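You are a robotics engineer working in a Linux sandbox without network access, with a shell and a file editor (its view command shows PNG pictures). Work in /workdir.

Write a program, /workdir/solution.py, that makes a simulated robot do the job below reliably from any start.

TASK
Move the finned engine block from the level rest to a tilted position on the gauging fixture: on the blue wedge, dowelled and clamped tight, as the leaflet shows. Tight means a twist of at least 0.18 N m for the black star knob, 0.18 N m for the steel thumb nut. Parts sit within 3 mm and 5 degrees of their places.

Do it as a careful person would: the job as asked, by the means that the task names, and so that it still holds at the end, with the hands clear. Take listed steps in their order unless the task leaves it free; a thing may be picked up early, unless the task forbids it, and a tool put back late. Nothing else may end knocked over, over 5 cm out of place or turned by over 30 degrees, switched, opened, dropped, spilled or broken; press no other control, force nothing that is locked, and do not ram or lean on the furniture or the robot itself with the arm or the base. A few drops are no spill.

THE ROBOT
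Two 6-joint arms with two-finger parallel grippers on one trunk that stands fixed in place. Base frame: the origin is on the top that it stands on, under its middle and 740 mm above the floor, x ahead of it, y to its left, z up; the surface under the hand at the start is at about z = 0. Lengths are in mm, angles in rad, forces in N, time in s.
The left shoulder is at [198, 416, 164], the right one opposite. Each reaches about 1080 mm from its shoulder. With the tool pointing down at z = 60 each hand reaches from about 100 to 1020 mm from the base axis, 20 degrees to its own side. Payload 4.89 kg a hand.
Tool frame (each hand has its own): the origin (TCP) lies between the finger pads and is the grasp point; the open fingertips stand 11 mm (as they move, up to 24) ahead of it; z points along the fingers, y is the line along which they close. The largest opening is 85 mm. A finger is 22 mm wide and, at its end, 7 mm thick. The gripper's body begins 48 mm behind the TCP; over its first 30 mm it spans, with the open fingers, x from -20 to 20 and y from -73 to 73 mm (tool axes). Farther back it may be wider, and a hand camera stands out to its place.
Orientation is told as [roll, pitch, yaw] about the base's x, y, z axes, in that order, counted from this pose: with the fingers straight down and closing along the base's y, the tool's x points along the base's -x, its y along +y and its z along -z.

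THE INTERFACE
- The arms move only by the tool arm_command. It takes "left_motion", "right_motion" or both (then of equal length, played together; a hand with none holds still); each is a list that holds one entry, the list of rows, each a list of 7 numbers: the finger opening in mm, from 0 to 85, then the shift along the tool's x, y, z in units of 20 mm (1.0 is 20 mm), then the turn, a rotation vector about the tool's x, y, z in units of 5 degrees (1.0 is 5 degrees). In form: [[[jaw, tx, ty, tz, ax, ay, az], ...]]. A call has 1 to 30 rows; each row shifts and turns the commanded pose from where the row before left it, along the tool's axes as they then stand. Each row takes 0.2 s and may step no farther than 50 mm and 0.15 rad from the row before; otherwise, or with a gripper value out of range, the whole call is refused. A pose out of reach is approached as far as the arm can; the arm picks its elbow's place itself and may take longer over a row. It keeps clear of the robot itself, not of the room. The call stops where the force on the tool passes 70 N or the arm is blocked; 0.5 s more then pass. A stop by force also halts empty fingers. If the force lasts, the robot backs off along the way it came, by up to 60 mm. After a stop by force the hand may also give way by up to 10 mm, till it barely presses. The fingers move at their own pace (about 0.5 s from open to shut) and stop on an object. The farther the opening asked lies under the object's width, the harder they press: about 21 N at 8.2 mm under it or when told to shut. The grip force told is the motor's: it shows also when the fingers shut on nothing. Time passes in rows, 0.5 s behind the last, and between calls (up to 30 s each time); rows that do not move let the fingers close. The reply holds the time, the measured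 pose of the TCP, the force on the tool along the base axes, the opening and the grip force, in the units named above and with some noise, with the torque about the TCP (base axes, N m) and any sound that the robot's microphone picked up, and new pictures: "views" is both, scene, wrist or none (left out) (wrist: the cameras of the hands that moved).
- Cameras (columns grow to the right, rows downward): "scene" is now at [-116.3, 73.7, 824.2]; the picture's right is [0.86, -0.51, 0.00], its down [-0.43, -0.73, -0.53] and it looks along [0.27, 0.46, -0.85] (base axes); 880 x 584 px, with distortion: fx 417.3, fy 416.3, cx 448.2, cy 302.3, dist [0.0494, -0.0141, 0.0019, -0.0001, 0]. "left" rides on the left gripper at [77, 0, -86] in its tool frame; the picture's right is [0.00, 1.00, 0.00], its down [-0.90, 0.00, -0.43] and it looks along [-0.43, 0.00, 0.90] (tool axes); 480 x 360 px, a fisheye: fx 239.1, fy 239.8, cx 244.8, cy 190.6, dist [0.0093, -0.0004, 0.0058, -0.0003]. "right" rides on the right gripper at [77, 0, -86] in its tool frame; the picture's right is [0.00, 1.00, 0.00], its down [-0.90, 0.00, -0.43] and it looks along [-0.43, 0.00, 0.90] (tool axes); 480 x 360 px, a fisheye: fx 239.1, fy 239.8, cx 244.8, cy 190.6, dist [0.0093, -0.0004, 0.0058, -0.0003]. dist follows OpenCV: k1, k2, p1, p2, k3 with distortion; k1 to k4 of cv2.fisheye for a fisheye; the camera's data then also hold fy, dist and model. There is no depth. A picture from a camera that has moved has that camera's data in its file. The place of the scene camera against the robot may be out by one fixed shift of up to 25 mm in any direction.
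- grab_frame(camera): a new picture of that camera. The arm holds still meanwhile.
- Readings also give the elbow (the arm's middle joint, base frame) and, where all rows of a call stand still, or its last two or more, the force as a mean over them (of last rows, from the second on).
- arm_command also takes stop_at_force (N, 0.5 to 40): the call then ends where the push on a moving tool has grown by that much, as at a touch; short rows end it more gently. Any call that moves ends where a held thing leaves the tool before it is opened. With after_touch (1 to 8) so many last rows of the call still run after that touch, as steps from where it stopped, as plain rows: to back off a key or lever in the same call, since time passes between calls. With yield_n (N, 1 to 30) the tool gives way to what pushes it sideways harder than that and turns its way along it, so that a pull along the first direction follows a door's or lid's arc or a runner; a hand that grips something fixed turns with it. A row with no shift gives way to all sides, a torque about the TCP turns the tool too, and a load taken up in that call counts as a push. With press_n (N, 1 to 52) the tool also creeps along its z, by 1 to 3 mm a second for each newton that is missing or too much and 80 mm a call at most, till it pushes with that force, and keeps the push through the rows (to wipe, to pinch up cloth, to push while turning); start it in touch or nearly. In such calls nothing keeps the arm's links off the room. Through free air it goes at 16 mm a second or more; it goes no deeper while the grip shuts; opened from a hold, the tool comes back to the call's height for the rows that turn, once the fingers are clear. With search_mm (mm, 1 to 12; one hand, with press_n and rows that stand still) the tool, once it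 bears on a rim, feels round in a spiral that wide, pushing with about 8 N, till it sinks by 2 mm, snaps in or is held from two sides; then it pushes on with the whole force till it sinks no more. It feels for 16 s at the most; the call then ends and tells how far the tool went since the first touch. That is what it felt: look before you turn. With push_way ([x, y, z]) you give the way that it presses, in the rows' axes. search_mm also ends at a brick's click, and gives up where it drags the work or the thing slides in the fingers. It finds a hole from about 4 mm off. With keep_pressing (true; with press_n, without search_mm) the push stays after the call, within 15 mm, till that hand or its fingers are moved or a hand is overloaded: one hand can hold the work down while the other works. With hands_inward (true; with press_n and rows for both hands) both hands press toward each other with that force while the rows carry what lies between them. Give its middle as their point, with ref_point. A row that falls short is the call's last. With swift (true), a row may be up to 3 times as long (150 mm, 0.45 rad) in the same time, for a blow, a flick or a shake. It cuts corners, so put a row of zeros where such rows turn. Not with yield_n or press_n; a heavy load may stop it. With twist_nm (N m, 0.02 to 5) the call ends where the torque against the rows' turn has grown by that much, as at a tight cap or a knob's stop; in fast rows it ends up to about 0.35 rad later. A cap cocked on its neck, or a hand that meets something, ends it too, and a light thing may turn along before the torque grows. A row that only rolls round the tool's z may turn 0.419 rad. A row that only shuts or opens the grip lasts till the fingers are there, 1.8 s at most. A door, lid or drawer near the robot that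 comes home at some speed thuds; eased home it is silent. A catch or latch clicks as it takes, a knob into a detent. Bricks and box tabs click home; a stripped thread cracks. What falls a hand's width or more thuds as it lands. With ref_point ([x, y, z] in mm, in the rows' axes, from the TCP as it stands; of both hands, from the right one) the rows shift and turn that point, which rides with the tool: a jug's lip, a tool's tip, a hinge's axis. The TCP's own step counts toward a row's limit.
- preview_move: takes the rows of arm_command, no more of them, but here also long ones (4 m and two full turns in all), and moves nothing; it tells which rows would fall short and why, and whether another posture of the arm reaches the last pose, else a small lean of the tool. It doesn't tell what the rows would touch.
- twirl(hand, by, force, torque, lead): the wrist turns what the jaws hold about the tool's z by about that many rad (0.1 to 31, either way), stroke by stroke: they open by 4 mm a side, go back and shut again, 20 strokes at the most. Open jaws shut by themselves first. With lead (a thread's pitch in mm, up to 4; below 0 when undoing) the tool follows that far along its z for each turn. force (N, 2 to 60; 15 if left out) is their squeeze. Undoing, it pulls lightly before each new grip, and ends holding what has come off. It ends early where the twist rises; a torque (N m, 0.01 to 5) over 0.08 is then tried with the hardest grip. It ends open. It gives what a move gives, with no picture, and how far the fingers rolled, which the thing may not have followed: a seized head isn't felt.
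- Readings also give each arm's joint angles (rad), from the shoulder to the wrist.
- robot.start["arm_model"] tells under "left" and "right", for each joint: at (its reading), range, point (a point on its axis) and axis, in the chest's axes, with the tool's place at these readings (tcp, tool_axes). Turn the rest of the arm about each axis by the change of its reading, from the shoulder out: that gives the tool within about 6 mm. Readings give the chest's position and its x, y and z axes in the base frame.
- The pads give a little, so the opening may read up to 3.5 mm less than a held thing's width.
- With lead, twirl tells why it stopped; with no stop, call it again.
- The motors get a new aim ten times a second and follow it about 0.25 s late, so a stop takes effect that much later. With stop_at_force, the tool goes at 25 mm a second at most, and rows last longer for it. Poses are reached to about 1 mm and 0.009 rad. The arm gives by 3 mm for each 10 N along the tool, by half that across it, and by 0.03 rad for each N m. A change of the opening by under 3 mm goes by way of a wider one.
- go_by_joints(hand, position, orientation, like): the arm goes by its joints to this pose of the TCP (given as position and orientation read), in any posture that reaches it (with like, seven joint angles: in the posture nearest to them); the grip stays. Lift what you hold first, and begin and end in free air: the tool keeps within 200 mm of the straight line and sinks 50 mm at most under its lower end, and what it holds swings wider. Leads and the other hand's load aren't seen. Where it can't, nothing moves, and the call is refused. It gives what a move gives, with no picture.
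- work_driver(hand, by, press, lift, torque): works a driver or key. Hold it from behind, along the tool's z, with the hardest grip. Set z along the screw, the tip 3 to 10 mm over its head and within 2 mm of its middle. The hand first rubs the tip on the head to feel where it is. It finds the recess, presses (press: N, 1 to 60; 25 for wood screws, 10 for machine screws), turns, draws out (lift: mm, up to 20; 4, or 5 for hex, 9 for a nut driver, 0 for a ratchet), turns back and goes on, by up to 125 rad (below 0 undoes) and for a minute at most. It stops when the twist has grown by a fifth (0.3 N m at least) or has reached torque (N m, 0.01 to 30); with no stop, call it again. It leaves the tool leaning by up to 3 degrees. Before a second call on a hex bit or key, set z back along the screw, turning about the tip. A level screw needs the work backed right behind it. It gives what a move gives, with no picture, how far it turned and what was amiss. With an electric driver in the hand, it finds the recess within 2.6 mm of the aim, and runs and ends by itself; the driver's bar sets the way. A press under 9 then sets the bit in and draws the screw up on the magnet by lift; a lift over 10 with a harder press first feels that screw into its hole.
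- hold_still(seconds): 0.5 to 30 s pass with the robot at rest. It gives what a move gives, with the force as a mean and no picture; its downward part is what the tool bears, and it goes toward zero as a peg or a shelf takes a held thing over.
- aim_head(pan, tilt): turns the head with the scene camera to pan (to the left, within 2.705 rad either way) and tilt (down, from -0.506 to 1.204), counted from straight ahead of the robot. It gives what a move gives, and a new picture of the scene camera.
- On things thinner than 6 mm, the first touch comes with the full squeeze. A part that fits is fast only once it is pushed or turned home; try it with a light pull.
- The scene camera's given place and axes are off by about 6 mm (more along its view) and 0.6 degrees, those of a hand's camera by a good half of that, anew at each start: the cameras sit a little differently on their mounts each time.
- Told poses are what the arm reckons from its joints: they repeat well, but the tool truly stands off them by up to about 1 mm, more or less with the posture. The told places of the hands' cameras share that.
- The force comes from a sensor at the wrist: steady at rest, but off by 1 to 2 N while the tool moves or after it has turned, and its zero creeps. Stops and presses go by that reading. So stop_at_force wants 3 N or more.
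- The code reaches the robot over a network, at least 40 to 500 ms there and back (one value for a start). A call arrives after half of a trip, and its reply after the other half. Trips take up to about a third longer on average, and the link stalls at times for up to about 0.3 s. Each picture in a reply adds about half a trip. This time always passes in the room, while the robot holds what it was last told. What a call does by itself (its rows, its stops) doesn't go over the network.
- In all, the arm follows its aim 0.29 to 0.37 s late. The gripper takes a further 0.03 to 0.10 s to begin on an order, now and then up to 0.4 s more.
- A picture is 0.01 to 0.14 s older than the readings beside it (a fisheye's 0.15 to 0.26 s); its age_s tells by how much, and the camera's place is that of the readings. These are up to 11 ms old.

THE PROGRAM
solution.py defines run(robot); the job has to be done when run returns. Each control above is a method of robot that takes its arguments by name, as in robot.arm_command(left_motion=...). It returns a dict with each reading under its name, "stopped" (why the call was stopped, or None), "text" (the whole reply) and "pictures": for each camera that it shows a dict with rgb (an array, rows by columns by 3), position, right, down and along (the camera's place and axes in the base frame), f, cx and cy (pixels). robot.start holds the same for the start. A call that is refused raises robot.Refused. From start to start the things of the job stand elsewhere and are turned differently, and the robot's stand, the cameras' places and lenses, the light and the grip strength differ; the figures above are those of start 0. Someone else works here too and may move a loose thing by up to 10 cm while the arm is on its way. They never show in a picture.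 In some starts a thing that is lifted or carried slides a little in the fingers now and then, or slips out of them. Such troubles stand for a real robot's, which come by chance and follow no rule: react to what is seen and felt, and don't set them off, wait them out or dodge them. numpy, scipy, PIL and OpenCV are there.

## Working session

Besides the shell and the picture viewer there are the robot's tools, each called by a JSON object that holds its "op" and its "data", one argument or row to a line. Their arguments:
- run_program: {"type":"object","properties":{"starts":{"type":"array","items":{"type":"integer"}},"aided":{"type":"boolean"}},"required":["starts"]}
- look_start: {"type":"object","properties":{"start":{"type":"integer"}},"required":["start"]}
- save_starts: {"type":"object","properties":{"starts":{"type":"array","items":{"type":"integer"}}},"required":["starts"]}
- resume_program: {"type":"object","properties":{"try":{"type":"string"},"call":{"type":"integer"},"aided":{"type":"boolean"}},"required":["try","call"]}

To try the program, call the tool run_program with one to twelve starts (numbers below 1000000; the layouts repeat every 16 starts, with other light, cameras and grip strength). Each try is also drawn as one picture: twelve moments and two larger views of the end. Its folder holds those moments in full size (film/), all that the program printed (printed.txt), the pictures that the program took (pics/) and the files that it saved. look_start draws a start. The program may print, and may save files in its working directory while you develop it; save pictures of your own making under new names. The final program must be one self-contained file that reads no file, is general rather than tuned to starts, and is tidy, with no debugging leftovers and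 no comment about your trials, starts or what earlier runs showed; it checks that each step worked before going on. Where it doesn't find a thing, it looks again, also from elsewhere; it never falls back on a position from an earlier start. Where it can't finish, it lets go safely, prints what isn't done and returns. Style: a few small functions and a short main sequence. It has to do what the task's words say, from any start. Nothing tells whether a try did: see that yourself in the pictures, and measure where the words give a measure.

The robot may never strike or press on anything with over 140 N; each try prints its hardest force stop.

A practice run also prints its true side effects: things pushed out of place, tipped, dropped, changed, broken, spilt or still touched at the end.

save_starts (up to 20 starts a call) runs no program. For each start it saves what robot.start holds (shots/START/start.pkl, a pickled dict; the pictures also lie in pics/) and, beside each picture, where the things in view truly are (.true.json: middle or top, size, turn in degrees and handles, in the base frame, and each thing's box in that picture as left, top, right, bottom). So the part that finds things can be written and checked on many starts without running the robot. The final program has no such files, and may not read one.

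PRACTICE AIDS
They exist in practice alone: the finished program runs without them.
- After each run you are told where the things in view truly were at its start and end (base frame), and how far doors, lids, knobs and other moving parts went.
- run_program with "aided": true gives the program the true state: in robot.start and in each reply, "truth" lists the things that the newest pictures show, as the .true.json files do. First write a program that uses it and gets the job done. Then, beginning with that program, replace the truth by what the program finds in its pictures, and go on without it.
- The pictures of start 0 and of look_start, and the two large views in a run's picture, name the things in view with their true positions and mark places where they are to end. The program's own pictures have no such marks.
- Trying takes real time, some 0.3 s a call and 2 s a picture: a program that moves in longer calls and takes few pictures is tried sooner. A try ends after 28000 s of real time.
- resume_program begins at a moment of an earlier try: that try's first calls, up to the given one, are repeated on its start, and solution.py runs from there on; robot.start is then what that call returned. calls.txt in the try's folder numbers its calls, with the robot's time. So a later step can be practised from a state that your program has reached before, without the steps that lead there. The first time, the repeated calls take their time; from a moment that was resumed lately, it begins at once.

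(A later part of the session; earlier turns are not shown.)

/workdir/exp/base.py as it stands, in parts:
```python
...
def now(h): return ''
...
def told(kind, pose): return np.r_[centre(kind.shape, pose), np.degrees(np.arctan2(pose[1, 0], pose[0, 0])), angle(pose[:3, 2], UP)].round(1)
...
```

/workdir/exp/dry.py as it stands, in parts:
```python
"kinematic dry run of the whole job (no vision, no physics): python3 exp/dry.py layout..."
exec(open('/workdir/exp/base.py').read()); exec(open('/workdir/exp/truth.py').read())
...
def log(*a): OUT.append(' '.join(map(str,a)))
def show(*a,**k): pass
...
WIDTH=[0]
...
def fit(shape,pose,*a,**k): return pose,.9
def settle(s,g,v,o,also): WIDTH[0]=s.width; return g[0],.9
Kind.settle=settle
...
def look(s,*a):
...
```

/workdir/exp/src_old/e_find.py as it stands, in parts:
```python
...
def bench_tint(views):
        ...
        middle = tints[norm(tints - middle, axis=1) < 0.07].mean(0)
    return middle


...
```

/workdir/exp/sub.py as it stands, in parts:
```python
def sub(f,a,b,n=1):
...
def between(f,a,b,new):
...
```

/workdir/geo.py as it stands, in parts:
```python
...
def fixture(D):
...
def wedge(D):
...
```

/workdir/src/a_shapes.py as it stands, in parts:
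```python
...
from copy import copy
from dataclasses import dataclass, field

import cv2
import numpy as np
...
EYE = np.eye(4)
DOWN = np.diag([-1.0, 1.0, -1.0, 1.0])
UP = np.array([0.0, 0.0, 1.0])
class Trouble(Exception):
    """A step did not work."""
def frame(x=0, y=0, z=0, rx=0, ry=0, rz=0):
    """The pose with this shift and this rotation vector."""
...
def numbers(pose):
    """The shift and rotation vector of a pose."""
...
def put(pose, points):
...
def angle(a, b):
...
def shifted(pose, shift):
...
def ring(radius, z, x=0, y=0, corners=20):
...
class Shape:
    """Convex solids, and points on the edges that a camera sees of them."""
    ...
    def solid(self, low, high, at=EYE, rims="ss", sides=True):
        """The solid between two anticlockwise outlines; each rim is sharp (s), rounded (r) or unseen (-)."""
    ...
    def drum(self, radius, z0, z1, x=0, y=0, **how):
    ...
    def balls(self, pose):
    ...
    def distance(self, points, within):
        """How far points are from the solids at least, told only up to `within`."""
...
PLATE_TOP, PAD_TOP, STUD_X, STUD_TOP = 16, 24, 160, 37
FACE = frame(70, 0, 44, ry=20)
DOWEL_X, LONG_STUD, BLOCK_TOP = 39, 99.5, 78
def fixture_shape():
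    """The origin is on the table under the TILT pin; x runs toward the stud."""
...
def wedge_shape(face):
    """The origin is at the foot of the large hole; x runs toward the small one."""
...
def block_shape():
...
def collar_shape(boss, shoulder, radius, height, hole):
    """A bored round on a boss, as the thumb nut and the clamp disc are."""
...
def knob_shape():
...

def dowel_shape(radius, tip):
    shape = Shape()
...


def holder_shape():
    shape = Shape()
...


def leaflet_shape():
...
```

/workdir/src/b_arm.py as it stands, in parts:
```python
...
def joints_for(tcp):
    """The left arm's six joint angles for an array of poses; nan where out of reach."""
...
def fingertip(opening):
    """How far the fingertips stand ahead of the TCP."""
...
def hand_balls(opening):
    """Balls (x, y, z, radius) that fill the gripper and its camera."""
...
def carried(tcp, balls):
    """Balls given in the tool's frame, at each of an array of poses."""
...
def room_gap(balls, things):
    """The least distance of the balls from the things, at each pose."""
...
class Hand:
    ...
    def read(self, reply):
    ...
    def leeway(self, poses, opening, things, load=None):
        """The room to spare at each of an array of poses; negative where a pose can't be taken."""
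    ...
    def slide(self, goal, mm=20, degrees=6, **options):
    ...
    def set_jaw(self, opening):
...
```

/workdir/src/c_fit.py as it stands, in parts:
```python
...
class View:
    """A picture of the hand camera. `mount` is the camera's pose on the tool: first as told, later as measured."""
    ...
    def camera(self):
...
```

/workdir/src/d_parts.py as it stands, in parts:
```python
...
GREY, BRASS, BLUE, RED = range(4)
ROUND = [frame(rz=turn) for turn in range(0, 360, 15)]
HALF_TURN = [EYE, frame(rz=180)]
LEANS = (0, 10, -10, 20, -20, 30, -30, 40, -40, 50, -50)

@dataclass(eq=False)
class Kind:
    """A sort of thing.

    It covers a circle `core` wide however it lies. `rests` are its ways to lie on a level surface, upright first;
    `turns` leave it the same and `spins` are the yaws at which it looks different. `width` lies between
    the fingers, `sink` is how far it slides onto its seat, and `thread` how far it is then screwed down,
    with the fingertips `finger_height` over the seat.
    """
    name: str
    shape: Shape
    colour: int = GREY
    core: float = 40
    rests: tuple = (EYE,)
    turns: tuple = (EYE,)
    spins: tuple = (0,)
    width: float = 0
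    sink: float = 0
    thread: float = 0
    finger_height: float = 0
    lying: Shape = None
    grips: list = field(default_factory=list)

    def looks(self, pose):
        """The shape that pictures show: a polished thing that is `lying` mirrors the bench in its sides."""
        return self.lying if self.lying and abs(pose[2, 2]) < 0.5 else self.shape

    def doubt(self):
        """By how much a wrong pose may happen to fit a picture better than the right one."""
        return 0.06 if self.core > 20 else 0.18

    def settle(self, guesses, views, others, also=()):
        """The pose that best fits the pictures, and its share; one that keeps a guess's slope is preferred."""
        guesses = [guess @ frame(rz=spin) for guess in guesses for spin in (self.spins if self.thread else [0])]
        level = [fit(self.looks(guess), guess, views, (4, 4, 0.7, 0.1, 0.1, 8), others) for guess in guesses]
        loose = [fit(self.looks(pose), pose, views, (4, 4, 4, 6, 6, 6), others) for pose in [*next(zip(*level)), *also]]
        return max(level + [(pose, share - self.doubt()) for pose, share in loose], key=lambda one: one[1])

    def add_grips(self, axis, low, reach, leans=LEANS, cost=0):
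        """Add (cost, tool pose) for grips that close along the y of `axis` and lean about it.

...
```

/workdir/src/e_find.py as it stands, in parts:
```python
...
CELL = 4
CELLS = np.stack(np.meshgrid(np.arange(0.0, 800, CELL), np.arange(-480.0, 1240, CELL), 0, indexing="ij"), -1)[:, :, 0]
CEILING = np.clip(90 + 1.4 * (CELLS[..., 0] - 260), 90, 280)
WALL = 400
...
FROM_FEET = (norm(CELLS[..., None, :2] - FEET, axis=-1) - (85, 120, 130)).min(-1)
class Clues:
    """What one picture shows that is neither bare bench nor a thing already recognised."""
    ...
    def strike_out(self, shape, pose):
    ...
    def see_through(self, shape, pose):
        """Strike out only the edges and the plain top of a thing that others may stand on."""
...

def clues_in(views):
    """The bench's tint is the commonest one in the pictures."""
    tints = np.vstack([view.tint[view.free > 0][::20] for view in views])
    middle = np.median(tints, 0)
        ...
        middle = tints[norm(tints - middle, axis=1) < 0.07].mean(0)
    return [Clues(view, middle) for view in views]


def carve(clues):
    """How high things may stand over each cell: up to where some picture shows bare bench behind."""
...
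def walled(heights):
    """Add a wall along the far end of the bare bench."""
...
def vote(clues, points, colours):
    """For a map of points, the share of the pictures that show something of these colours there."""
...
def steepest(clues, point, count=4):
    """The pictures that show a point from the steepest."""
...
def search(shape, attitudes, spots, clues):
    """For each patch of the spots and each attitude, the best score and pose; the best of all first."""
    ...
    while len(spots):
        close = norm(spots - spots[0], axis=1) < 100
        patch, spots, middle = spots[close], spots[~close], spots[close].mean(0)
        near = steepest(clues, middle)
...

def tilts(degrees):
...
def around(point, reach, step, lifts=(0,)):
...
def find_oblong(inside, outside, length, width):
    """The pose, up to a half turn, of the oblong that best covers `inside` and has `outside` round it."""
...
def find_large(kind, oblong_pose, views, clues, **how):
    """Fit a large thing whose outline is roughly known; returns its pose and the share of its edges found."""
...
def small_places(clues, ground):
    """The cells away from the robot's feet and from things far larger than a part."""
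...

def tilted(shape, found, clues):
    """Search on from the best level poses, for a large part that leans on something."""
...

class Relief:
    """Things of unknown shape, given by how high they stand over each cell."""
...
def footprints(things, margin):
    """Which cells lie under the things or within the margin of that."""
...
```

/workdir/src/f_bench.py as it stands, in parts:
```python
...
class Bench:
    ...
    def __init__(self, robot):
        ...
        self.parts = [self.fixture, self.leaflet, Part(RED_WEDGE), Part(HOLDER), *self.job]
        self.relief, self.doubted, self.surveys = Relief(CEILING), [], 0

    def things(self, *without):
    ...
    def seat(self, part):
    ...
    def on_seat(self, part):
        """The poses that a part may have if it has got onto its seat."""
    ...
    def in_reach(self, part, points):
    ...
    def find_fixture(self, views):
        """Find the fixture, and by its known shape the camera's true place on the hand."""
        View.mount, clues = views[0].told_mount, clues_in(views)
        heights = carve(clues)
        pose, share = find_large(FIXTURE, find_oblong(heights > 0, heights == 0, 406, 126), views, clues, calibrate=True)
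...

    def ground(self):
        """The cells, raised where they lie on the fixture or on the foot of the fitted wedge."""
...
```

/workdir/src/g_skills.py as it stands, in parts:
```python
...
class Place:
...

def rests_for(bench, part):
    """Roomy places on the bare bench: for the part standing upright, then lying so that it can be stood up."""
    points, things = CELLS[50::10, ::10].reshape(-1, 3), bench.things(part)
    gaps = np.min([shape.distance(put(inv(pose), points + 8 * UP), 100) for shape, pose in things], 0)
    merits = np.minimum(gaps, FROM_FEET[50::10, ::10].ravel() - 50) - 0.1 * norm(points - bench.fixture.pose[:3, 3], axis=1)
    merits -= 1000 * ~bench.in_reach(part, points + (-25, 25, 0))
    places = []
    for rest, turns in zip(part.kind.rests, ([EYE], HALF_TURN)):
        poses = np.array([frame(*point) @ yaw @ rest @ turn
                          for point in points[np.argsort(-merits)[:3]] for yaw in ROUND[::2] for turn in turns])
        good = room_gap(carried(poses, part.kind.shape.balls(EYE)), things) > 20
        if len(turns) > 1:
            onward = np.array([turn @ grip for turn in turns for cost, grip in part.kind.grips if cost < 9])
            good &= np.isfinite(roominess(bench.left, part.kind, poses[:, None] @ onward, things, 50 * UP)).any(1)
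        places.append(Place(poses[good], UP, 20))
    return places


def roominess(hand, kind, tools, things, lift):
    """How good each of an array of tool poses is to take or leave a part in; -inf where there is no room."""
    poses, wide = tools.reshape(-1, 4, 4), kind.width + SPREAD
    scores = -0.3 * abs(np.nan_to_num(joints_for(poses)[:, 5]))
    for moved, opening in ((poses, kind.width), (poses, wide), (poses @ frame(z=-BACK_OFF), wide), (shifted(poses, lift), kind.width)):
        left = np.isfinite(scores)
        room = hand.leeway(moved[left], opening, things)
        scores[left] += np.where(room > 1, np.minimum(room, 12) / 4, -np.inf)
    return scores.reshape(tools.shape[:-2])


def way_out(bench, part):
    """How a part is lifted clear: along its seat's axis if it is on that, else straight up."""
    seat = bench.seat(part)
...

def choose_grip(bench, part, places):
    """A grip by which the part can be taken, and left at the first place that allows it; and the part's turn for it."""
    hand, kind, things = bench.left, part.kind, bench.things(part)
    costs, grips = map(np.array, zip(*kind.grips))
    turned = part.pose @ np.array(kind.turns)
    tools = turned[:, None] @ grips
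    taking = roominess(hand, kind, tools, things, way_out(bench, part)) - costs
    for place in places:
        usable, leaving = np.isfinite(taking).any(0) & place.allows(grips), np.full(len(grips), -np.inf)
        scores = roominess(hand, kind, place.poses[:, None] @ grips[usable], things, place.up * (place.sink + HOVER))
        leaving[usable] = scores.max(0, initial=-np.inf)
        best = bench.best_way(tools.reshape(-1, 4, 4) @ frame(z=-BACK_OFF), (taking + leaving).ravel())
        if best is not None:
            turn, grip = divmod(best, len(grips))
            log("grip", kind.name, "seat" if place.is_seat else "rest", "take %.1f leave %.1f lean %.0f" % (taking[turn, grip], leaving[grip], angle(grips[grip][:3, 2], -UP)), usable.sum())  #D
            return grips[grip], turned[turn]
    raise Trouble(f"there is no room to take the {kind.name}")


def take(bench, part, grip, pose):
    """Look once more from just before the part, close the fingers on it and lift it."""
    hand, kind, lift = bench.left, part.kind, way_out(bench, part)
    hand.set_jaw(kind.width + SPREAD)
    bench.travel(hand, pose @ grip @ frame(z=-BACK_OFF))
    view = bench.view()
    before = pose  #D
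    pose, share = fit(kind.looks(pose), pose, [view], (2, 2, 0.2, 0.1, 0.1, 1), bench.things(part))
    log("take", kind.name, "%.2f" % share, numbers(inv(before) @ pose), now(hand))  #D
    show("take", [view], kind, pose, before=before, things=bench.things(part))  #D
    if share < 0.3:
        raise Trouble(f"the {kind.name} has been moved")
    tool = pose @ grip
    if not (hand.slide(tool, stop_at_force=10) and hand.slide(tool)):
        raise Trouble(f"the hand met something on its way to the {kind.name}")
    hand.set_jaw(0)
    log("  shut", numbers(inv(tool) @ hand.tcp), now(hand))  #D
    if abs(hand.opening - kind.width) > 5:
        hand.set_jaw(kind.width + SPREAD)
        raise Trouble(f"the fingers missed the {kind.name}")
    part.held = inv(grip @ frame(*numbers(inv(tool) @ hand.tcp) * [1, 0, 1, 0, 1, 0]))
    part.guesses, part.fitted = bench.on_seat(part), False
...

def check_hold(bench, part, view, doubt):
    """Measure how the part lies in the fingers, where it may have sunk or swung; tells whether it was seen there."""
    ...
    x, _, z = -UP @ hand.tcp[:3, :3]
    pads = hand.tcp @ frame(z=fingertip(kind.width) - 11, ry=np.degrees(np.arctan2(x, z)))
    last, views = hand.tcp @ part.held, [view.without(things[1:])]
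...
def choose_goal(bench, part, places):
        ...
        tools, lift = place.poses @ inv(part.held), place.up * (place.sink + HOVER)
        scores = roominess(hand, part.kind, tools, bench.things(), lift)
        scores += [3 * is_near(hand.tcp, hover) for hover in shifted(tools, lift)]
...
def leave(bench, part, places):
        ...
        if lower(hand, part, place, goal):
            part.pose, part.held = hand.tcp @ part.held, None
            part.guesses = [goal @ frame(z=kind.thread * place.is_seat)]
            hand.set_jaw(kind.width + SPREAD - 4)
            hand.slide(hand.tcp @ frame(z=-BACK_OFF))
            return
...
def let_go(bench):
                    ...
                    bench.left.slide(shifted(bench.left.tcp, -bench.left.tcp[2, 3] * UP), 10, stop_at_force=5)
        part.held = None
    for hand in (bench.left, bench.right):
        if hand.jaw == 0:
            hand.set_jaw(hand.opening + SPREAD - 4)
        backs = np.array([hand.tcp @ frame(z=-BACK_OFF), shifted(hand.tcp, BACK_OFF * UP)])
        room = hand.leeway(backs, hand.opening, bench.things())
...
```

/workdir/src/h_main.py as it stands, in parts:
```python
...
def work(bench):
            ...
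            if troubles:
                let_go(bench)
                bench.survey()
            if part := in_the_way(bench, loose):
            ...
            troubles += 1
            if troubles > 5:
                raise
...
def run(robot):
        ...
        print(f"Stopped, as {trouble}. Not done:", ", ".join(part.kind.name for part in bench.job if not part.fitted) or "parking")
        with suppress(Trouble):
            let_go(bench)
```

```bash
cd /workdir && python3 - <<'E'
exec(open('exp/sub.py').read())
f='src/a_shapes.py'
between(f,'def dowel_shape','def holder_shape','''def dowel_shape(radius=5.65, tip=4.5, x=0, y=0):
    shape = Shape()
    shape.drum(radius, 3, 33, x, y, rims="rr")
    shape.solid(ring(radius, 33, x, y), ring(tip, 36, x, y), rims="-s")
    shape.solid(ring(tip, 0, x, y), ring(radius, 3, x, y), rims="s-")
    return shape


''')
f='src/d_parts.py'
between(f,'@dataclass(eq=False)\nclass Kind',None,'''@dataclass(eq=False)
class Kind:
    """A sort of thing.

    It covers a circle `core` wide however it lies. `rests` are its ways to lie on a level surface, upright first;
    `turns` leave it the same and `spins` are the yaws at which it looks different. `width` lies between
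    the fingers, `sink` is how far it slides onto its seat, and `thread` how far it is then screwed down,
    with the fingertips `finger_height` over the seat. `grips` lists (cost, tool pose) for each width.
    """
    name: str
    shape: Shape
    colour: int = GREY
    core: float = 40
    rests: tuple = (EYE,)
    turns: tuple = (EYE,)
    spins: tuple = (0,)
    width: float = 0
    sink: float = 0
    thread: float = 0
    finger_height: float = 0
    grips: dict = field(default_factory=dict)

    def looks(self, pose):
        """The shape that pictures show: a lying dowel mirrors the bench in its sides, and only its top gleams."""
        return dowel_shape(2.7, 1.2, *4.5 * pose[2, :2]) if self is DOWEL and abs(pose[2, 2]) < 0.5 else self.shape

    def doubt(self):
        """By how much a wrong pose may happen to fit a picture better than the right one."""
        return 0.06 if self.core > 20 else 0.18

    def settle(self, guesses, leaning, views, others):
        """The pose that best fits the pictures, and its share; one that keeps the height and slope of a guess is preferred."""
        guesses = [guess @ frame(rz=spin) for guess in guesses for spin in (self.spins if guess[2, 2] ** 2 > 0.8 and self.thread else [0])]
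        level = [fit(self.looks(guess), guess, views, (4, 4, 0.5, 0.1, 0.1, 8), others) for guess in guesses]
        loose = [fit(self.looks(pose), pose, views, (4, 4, 4, 6, 6, 6), others) for pose in [*next(zip(*level)), *leaning]]
        return max(level + [(pose, share - self.doubt()) for pose, share in loose], key=lambda one: one[1])

    def add_grips(self, axis, low, reach, leans=LEANS, cost=0, width=None):
        """Add grips that close along the y of `axis` and lean about it.

        The pads end `low` up its z and reach at most `reach` across it.
        """
        width = width or self.width
        for lean in leans:
            half = 11 * np.sqrt(2) * np.sin(np.radians(45 + abs(lean)))
            pad = axis @ frame(np.sign(lean) * max(0, half - reach), 0, low + half, ry=lean)
            tool = pad @ DOWN @ frame(z=11 - fingertip(width))
            self.grips.setdefault(width, []).append((cost + (lean / 18) ** 2 + (lean < 0), tool))


@dataclass(eq=False)
class Part:
    """A thing, with its last known pose in the base frame; `seat` is its place in its support's frame.

    `guesses` are the poses to try first in pictures. While it is in the fingers, `held` is its pose in the tool's frame.
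    """
    kind: Kind
    support: "Part" = None
    seat: np.ndarray = None
    pose: np.ndarray = None
    held: np.ndarray = None
    guesses: list = field(default_factory=list)
    fitted: bool = False
    tight: bool = False


def resting(shape, **turn):
    """The pose in which a shape, so turned, stands on the plane with its middle over the origin."""
    pose = frame(**turn) @ frame(*-shape.middle())
    return frame(z=-put(pose, np.vstack(shape.corners))[:, 2].min()) @ pose


def round_kind(name, shape, tilts, turns=ROUND, **facts):
    return Kind(name, shape, rests=[resting(shape, ry=tilt) for tilt in tilts], turns=turns, **facts)


FIXTURE = Kind("fixture", fixture_shape())
LEAFLET = Kind("leaflet", leaflet_shape())
HOLDER = Kind("dowel holder", holder_shape(), core=20, spins=range(0, 180, 6))
RED_WEDGE = Kind("red wedge", wedge_shape(frame(70, 0, 36, ry=10)), RED, rests=(frame(-82),), spins=range(0, 360, 4))
WEDGE = Kind("blue wedge", wedge_shape(FACE), BLUE, rests=(frame(-82),), spins=range(0, 360, 4), width=8, sink=21)
NUT = round_kind("thumb nut", collar_shape(9, 5.6, 13.9, 18, 4.15), (0, 49, 90, 180),
                 core=10, width=29, sink=13, thread=8, finger_height=4)
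DISC = round_kind("clamp disc", collar_shape(18.5, 6.4, 24.6, 15, 4.35), (0, 90, 180),
                  colour=BRASS, core=10, width=49.5, sink=26.5)
KNOB = round_kind("star knob", knob_shape(), (0, 53.4, 90, 180), ROUND[::4],
                  core=16, spins=(0, 20, 40), width=38, sink=11.5, thread=8, finger_height=13)
DOWEL = round_kind("dowel", dowel_shape(), (0, 90), ROUND + [frame(z=36, rx=180) @ turn for turn in ROUND],
                   core=4, width=12, sink=12)
BLOCK = Kind("engine block", block_shape(), turns=HALF_TURN, spins=range(0, 180, 6), width=55.6, sink=LONG_STUD)
BLOCK.rests = [resting(BLOCK.shape, **turn) for turn in ({}, {"rx": 90}, {"ry": 72}, {"rx": 180})]
PLAINEST = [WEDGE, RED_WEDGE, DISC, BLOCK, HOLDER, NUT, KNOB, DOWEL]

for quarter in (90, -90):
    WEDGE.add_grips(FACE @ frame(rz=quarter), 51, 16, (20, -20, 30, -30))
for quarter in (0, 90):
    BLOCK.add_grips(frame(rz=quarter), 42, 16, LEANS + (60, -60, 70, -70, 90, -90))
BLOCK.add_grips(frame(z=BLOCK_TOP, rx=180), 58, 16, LEANS + (60, -60), cost=9)
DOWEL.add_grips(EYE, 21, 16)
DOWEL.add_grips(EYE, 14, 3.5, (50, -50, 60, -60, 70, -70, 90, -90))
KNOB.add_grips(frame(rz=90), 11, 12)
for collar, low, top in ((NUT, 5.5, 18), (DISC, 7, 15), (KNOB, 11, 25.4)):
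    collar.add_grips(EYE, low, 11, cost=3 * (collar is KNOB))
    collar.add_grips(EYE, low - 4, 11, (70, -70, 90, -90))
    collar.add_grips(frame(z=top, rx=180), 2.5, 11, cost=9)
for small, length in ((NUT, 18), (KNOB, 25.4), (DOWEL, 36)):
    for aside, low in product((0, -6, 6), (-3.5, -1)):
        small.add_grips(frame(z=length / 2, ry=-90) @ frame(0, aside, rz=-90), low, 16, [0], abs(aside) / 4 + low / 2, length)


''')
sub('src/a_shapes.py',"from dataclasses import dataclass, field\n","from dataclasses import dataclass, field\nfrom itertools import product\n")

f='src/e_find.py'
sub(f,"np.arange(0.0, 800, CELL)","np.arange(-80.0, 800, CELL)")
sub(f,'''def clues_in(views):
    """The bench's tint is the commonest one in the pictures."""
''','''def commonest_tint(views):
''')
sub(f,"    return [Clues(view, middle) for view in views]\n","    return middle\n")
sub(f,'''        close = norm(spots - spots[0], axis=1) < 100
''','''        close = norm(spots - spots[0], axis=1) < min(norm(clue.view.camera()[:3, 3] - spots[0]) for clue in clues) / 4
''')
between(f,'def tilted(','class Relief','''def tilted(kind, poses, clues):
    """Search on from level poses, for a part that leans on something."""
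    found = []
    for pose in poses:
        middle = centre(kind.shape, pose)
        attitudes = [wobble @ frame(*-middle) @ pose for wobble in tilts(11) + tilts(22)]
        spots = around(middle, *((15, 3) if kind.core > 20 else (8, 2)), (-6, -2, 2, 6, 10))
        found += [(score - kind.doubt() / 2, pose) for score, pose in search(kind.looks(pose), attitudes, spots, clues)]
    return sorted(found, key=lambda one: -one[0])


def find_part(kind, clues, ground, allowed, unlikely, may_lean):
    """The poses that a part may have at its likeliest place: one for each way to rest, and perhaps a leaning one."""
    found = []
    for rest in kind.rests:
        votes = vote(clues, ground + UP * min(25, centre(kind.shape, rest)[2]), [kind.colour])
        spots = ground[allowed & (cv2.blur(votes, (int(kind.core / CELL),) * 2) > 0.55)]
        if kind.core < 20:
            spots = (spots[:, None] + around(0, 1, 2)).reshape(-1, 3)
        yaws = kind.spins if abs(rest[2, 2]) > 0.99 else range(0, 360, 10 if kind.core < 20 else 6)
        found.append(search(kind.looks(rest), [frame(rz=yaw) @ rest for yaw in yaws], spots, clues))
    starts = found[0][:8 if kind.core > 20 else 1] + [ones[0] for ones in found[1:] if ones]
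    found.append(tilted(kind, [pose for _, pose in starts if may_lean], clues))
    places = [(score, centre(kind.shape, pose)) for ones in found for score, pose in ones]
    _, middle = max([(score - unlikely(middle), middle) for score, middle in places], key=lambda one: one[0], default=(0, 0))
    *level, leaning = [[pose for _, pose in ones if norm(centre(kind.shape, pose) - middle) < 25][:1] for ones in found]
    return sum(level, []) or leaning, leaning


''')

f='src/f_bench.py'
sub(f,"        self.relief, self.doubted, self.surveys = Relief(CEILING), [], 0\n","        self.heights, self.relief, self.tint = CEILING, Relief(CEILING), None\n        self.surveys, self.doubted, self.tried, self.drop = 0, [], [], None\n")
sub(f,'''        View.mount, clues = views[0].told_mount, clues_in(views)
''','''        View.mount, self.tint = views[0].told_mount, commonest_tint(views)
        clues = [Clues(view, self.tint) for view in views]
''')
between(f,'    def ground(',None,'''    def floors(self):
        """What loose parts may lie on, besides the bench."""
        return [part for part in (self.fixture, self.job[0]) if part.fitted]

    def clues(self, views, *without):
        """What the pictures show besides the things whose places are known."""
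        clues = [Clues(view, self.tint) for view in views]
        for clue in clues:
            for floor in self.floors():
                clue.see_through(floor.kind.shape, floor.pose)
            for thing in self.things(*self.floors(), *without)[1:]:
                clue.strike_out(*thing)
        return clues

    def ground(self):
        """The cells, raised where they lie on the fixture or on the foot of the wedge."""
        ground = CELLS.copy()
        for level, part in product((PLATE_TOP, PAD_TOP), self.floors()):
            points = put(inv(part.pose), CELLS.reshape(-1, 3) + (level - 2) * UP)
            ground[part.kind.shape.distance(points, 1).reshape(CEILING.shape) == 0, 2] = level
        return ground

    def unlikely(self, point):
        """How much less likely a missing part is to be there: far off, or where one was looked for in vain."""
        far = norm(point - self.fixture.pose[:3, 3]) - 550 if self.drop is None else norm((point - self.drop)[:2]) - 100
        return np.clip(far / 2000, 0, 0.2) + 0.12 * sum(norm(point - other) < 25 for other in self.doubted)

    def weigh(self, part, clues, guesses, leaning=()):
        """The share of the part's edges that the pictures show at best near the guesses, its pose then, and the guesses."""
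        near = [clue.view for clue in steepest(clues, guesses[0][:3, 3])] if guesses else []
        pose, share = part.kind.settle(guesses, leaning, near, self.things(part)) if near else (None, 0)
        return share, pose, guesses

    def seek(self, part, clues, allowed, may_lean):
        share, pose, guesses = self.weigh(part, clues, *find_part(part.kind, clues, self.ground(), allowed, self.unlikely, may_lean))
        return share and share - self.unlikely(centre(part.kind.shape, pose)), pose, guesses

    def map_the_rest(self):
        """Keep as things of unknown shape only what is not a known one."""
        self.heights = np.where(footprints(self.things()[1:], 32) & (self.heights < WALL), 0, self.heights)
        self.relief = Relief(cv2.morphologyEx(self.heights, cv2.MORPH_OPEN, np.ones((3, 3))))

    def take_stock(self, views):
        """Find the things that are not yet fitted: where they were, else anywhere, the plainest first."""
        show("stock", views, FIXTURE, self.fixture.pose, state=[(p.pose, p.guesses, p.fitted) for p in self.parts], tint=self.tint, drop=self.drop, doubted=self.doubted)  #D
        clues = [Clues(view, self.tint) for view in views]
        self.heights = heights = walled(carve(clues))
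        tall = (heights > 60) & (norm(CELLS - self.fixture.pose[:3, 3], axis=2) < 480) & (heights < WALL)
        pose, share = find_large(LEAFLET, find_oblong(tall, heights == 0, 200, 426), views, clues)
        self.leaflet.pose = pose if share > 0.5 else None
        loose = sorted((part for part in self.parts if not part.fitted), key=lambda part: PLAINEST.index(part.kind))
        earlier = [self.weigh(part, clues, part.guesses, [part.pose][:part.pose is not None]) for part in loose]
        for part, (share, pose, _) in zip(loose, earlier):
            part.pose = pose if share > 0.6 else None
        clues = self.clues(views)
        allowed = small_places(clues, self.ground()) & (heights < WALL)
        for part, before in zip(loose, earlier):
            if part.pose is None:
                share, part.pose, part.guesses = max(before, self.seek(part, clues, allowed, part.kind.core > 20), key=lambda one: one[0])
                log("  found", part.kind.name, "%.2f (%.2f)" % (share, before[0]), len(part.guesses), None if part.pose is None else told(part.kind, part.pose))  #D
                if share < 0.2:
                    part.pose = None
                for clue in clues if share > 0.3 else ():
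                    clue.strike_out(part.kind.shape, part.pose)
        self.map_the_rest()

    def survey(self):
        views = self.sweep()
        if self.fixture.pose is None:
            self.find_fixture(views)
        self.take_stock(views)

    def inspect(self, part):
        """Measure a part from two sides, where it was last seen or else at its seat; if it isn't plain there, search round."""
        kind = part.kind
        if part.pose is None:
            part.pose, part.guesses = self.seat(part), self.on_seat(part)
        for _ in range(3):
            point = centre(kind.shape, part.pose)
            views = self.look(point, 130 if kind.core > 20 else 80, (-50, 50))
            pose, share = kind.settle(part.guesses, [part.pose], views, self.things(part))
            show("inspect", views, kind, pose, guesses=part.guesses, last=part.pose, things=self.things(part), state=[(p.pose, p.guesses, p.fitted) for p in self.parts], tint=self.tint, drop=self.drop, doubted=self.doubted)  #D
            if share < 0.6:
                log("  unsure %.2f" % share, told(kind, pose))  #D
                other = self.seek(part, self.clues(views, part), norm(CELLS - point * [1, 1, 0], axis=2) < 140, True)
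                if other[0] > share + 0.05:
                    share, pose, part.guesses = other
            log("inspect", kind.name, "%.2f" % share, told(kind, pose), "seat", numbers(inv(self.seat(part)) @ pose), now(self.left))  #D
            if share < 0.35:
                break
            part.pose = pose
            if norm(centre(kind.shape, pose) - point) < 25:
                return self.map_the_rest()
        self.doubted.append(point)
        part.guesses = self.on_seat(part)
        raise Trouble(f"the {kind.name} is not where it was expected")


''')

f='src/g_skills.py'
between(f,'def rests_for(','def way_out(','''def rests_for(bench, part):
    """Roomy places on the bare bench: for the part standing upright, then for its other ways to rest."""
    kind, things, lattice = part.kind, bench.things(part), np.s_[70::10, ::10]
    points = CELLS[lattice].reshape(-1, 3)
    gaps = np.min([shape.distance(put(inv(pose), points + 8 * UP), 100) for shape, pose in things], 0)
    merits = np.minimum(gaps, FROM_FEET[lattice].ravel() - 50) - 0.1 * norm(points - bench.fixture.pose[:3, 3], axis=1)
    merits -= 1000 * ~bench.in_reach(part, points + (-25, 25, 0))
    righting = np.array([turn @ grip for turn in HALF_TURN for cost, grip in kind.grips[kind.width] if cost < 12])
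    places = []
    for rest in kind.rests:
        poses = np.array([frame(*point) @ yaw @ rest for point in points[np.argsort(-merits)[:3]] for yaw in ROUND[::2]])
        poses = poses[room_gap(carried(poses, kind.shape.balls(EYE)), things) > 20]
        if abs(rest[2, 2]) < 0.9:
            poses = poses[np.isfinite(roominess(bench.left, kind.width, poses[:, None] @ righting, things, 50 * UP)).any(1)]
            poses = np.concatenate([poses @ turn for turn in HALF_TURN])
        places.append(Place(poses, UP, 20))
    return places


def roominess(hand, width, tools, things, lift):
    """How good each of an array of tool poses is to take or leave a part in; -inf where there is no room."""
    poses, wide = tools.reshape(-1, 4, 4), width + SPREAD
    scores = -0.3 * abs(np.nan_to_num(joints_for(poses)[:, 5]))
    for moved, opening in ((poses, width), (poses, wide), (poses @ frame(z=-BACK_OFF), wide), (shifted(poses, lift), width)):
        left = np.isfinite(scores)
        room = hand.leeway(moved[left], opening, things)
        scores[left] += np.where(room > 1, np.minimum(room, 12) / 4, -np.inf)
    return scores.reshape(tools.shape[:-2])


''')
between(f,'def choose_grip(','def check_hold(','''def choose_grip(bench, part, places):
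    """A grip by which the part can be taken, and left at the first place that allows it; with its width and the part's turn."""
    hand, kind, things = bench.left, part.kind, bench.things(part)
    turned, choices = part.pose @ np.array(kind.turns), []
    for width, listed in kind.grips.items():
        costs, grips = map(np.array, zip(*listed))
        tools = turned[:, None] @ grips
        taking = roominess(hand, width, tools, things, way_out(bench, part)) - costs
        for tool in bench.tried:
            taking -= 5 * (norm((tools - tool) * [30, 30, 30, 1], axis=(2, 3)) < 10)
        choices.append((width, grips, tools, taking))
    for place, (width, grips, tools, taking) in product(places, choices):
        usable, leaving = np.isfinite(taking).any(0) & place.allows(grips), np.full(len(grips), -np.inf)
        scores = roominess(hand, width, place.poses[:, None] @ grips[usable], things, place.up * (place.sink + HOVER))
        leaving[usable] = scores.max(0, initial=-np.inf)
        best = bench.best_way(tools.reshape(-1, 4, 4) @ frame(z=-BACK_OFF), (taking + leaving).ravel())
        if best is not None:
            turn, grip = divmod(best, len(grips))
            log("grip", kind.name, "seat" if place.is_seat else "rest%.0f" % angle(place.poses[0][:3, 2], UP), "w%.0f take %.1f leave %.1f lean %.0f" % (width, taking[turn, grip], leaving[grip], angle(grips[grip][:3, 2], -UP)), usable.sum())  #D
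            return grips[grip], width, turned[turn]
    raise Trouble(f"there is no room to take the {kind.name}")


def take(bench, part, grip, width, pose):
    """Look once more from just before the part, close the fingers on it and lift it."""
    hand, kind, lift = bench.left, part.kind, way_out(bench, part)
    hand.set_jaw(width + SPREAD)
    bench.travel(hand, pose @ grip @ frame(z=-BACK_OFF))
    view = bench.view()
    before = pose  #D
    pose, share = fit(kind.looks(pose), pose, [view], (1.5, 1.5, 0.2, 0.1, 0.1, 1), bench.things(part))
    log("take", kind.name, "%.2f" % share, numbers(inv(before) @ pose), now(hand))  #D
    show("take", [view], kind, pose, before=before, things=bench.things(part))  #D
    tool = pose @ grip
    bench.tried.append(tool)
    if share < 0.3:
        raise Trouble(f"the {kind.name} has been moved")
    if not (hand.slide(tool, stop_at_force=10) and hand.slide(tool)):
        raise Trouble(f"the hand met something on its way to the {kind.name}")
    hand.set_jaw(0)
    log("  shut", numbers(inv(tool) @ hand.tcp), now(hand))  #D
    if abs(hand.opening - width) > 5:
        hand.set_jaw(width + SPREAD)
        raise Trouble(f"the fingers missed the {kind.name}")
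    part.held = inv(grip @ frame(*numbers(inv(tool) @ hand.tcp) * [1, 0, 1, 0, 1, 0]))
    part.guesses, part.fitted, bench.tried = bench.on_seat(part), False, []
    if not hand.slide(shifted(hand.tcp, lift), 8):
        raise Trouble(f"the {kind.name} did not come along: {hand.stopped}")


''')
sub(f,"frame(z=fingertip(kind.width) - 11, ry=","frame(z=fingertip(hand.opening) - 11, ry=")
sub(f,"scores = roominess(hand, part.kind, tools, bench.things(), lift)","scores = roominess(hand, hand.opening, tools, bench.things(), lift)")
sub(f,"hand.set_jaw(kind.width + SPREAD - 4)\n            hand.slide","hand.set_jaw(hand.opening + SPREAD - 4)\n            hand.slide")
sub(f,"            part.pose, part.held = hand.tcp @ part.held, None\n","            part.pose, part.held, bench.drop = hand.tcp @ part.held, None, None\n")
sub(f,"        part.held = None\n    for hand","        if part.held is not None:\n            part.held, bench.drop = None, bench.left.tcp[:3, 3]\n    for hand")
sub('src/h_main.py',"            let_go(bench)\n","            let_go(bench)\n",1)
s=open('/workdir/src/h_main.py').read()
s=s.replace("        with suppress(Trouble):\n            let_go(bench)\n","        with suppress(Trouble):\n            let_go(bench)\n            bench.park(bench.left)\n").replace("troubles > 5","troubles > 7")
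open('/workdir/src/h_main.py','w').write(s)
sub('exp/dry.py',"def settle(s,g,v,o,also): WIDTH[0]=s.width; return g[0],.9","def settle(s,g,l,v,o): return g[0],.9\nBench.map_the_rest=lambda s:None\n_take=take\ndef take(b,p,g,w,pose): WIDTH[0]=w; _take(b,p,g,w,pose)")
E
cat > /tmp/w.py <<'E'
exec(open('exp/base.py').read())
for k in PLAINEST:
  for w,G in k.grips.items():
    out=[]
    for c,g in G:
        gap=[room_gap(carried((g@frame(z=-b))[None],hand_balls(o)),[(k.shape,EYE)])[0] for o,b in ((w,0),(w+16,0),(w+16,15),(w+16,30))]
        if min(gap[0]+3,*gap[1:])<1: out.append('lean%.0f y%s %s'%(angle(g[:3,2],-UP),g[:3,1].round(),np.round(gap,1)))
    print(k.name,w,len(G),*out,sep=' | ')
print(DOWEL.grips[36][2][1].round(1), NUT.rests[0].round(2))
E
python3 /tmp/w.py
```

```text
blue wedge | 8 | 8
clamp disc | 49.5 | 26
engine block | 55.6 | 47
thumb nut | 29 | 26
thumb nut | 18 | 6
star knob | 38 | 37
star knob | 25.4 | 6
dowel | 12 | 19
dowel | 36 | 6
[[ -0.    0.    1.  -19.6]
 [  1.    0.    0.   -6. ]
 [ -0.    1.   -0.   18. ]
 [  0.    0.    0.    1. ]] [[1. 0. 0. 0.]
 [0. 1. 0. 0.]
 [0. 0. 1. 0.]
 [0. 0. 0. 1.]]
```

```bash
cd /workdir; ls; wc -l src/*; cat build.sh
```

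```text
__pycache__
build.sh
crops.py
exp
geo.py
lib.py
mont.py
off.py
pics
runs
shots
solution.py
src
start0
summ.py
vis.py
  237 src/a_shapes.py
  253 src/b_arm.py
  151 src/c_fit.py
  118 src/d_parts.py
  198 src/e_find.py
  206 src/f_bench.py
  337 src/g_skills.py
   99 src/h_main.py
 1599 total
#!/bin/bash
# build.sh            -> development build (logs, overlays)
# build.sh final      -> clean build;   build.sh extra.py -> development build + extra
cd /workdir
if [ "$1" = final ]; then cat src/*.py | grep -v '  #D$' > solution.py; else cat src/*.py exp/debug.py "$@" > solution.py; fi
python3 -m py_compile solution.py; wc -l solution.py
```

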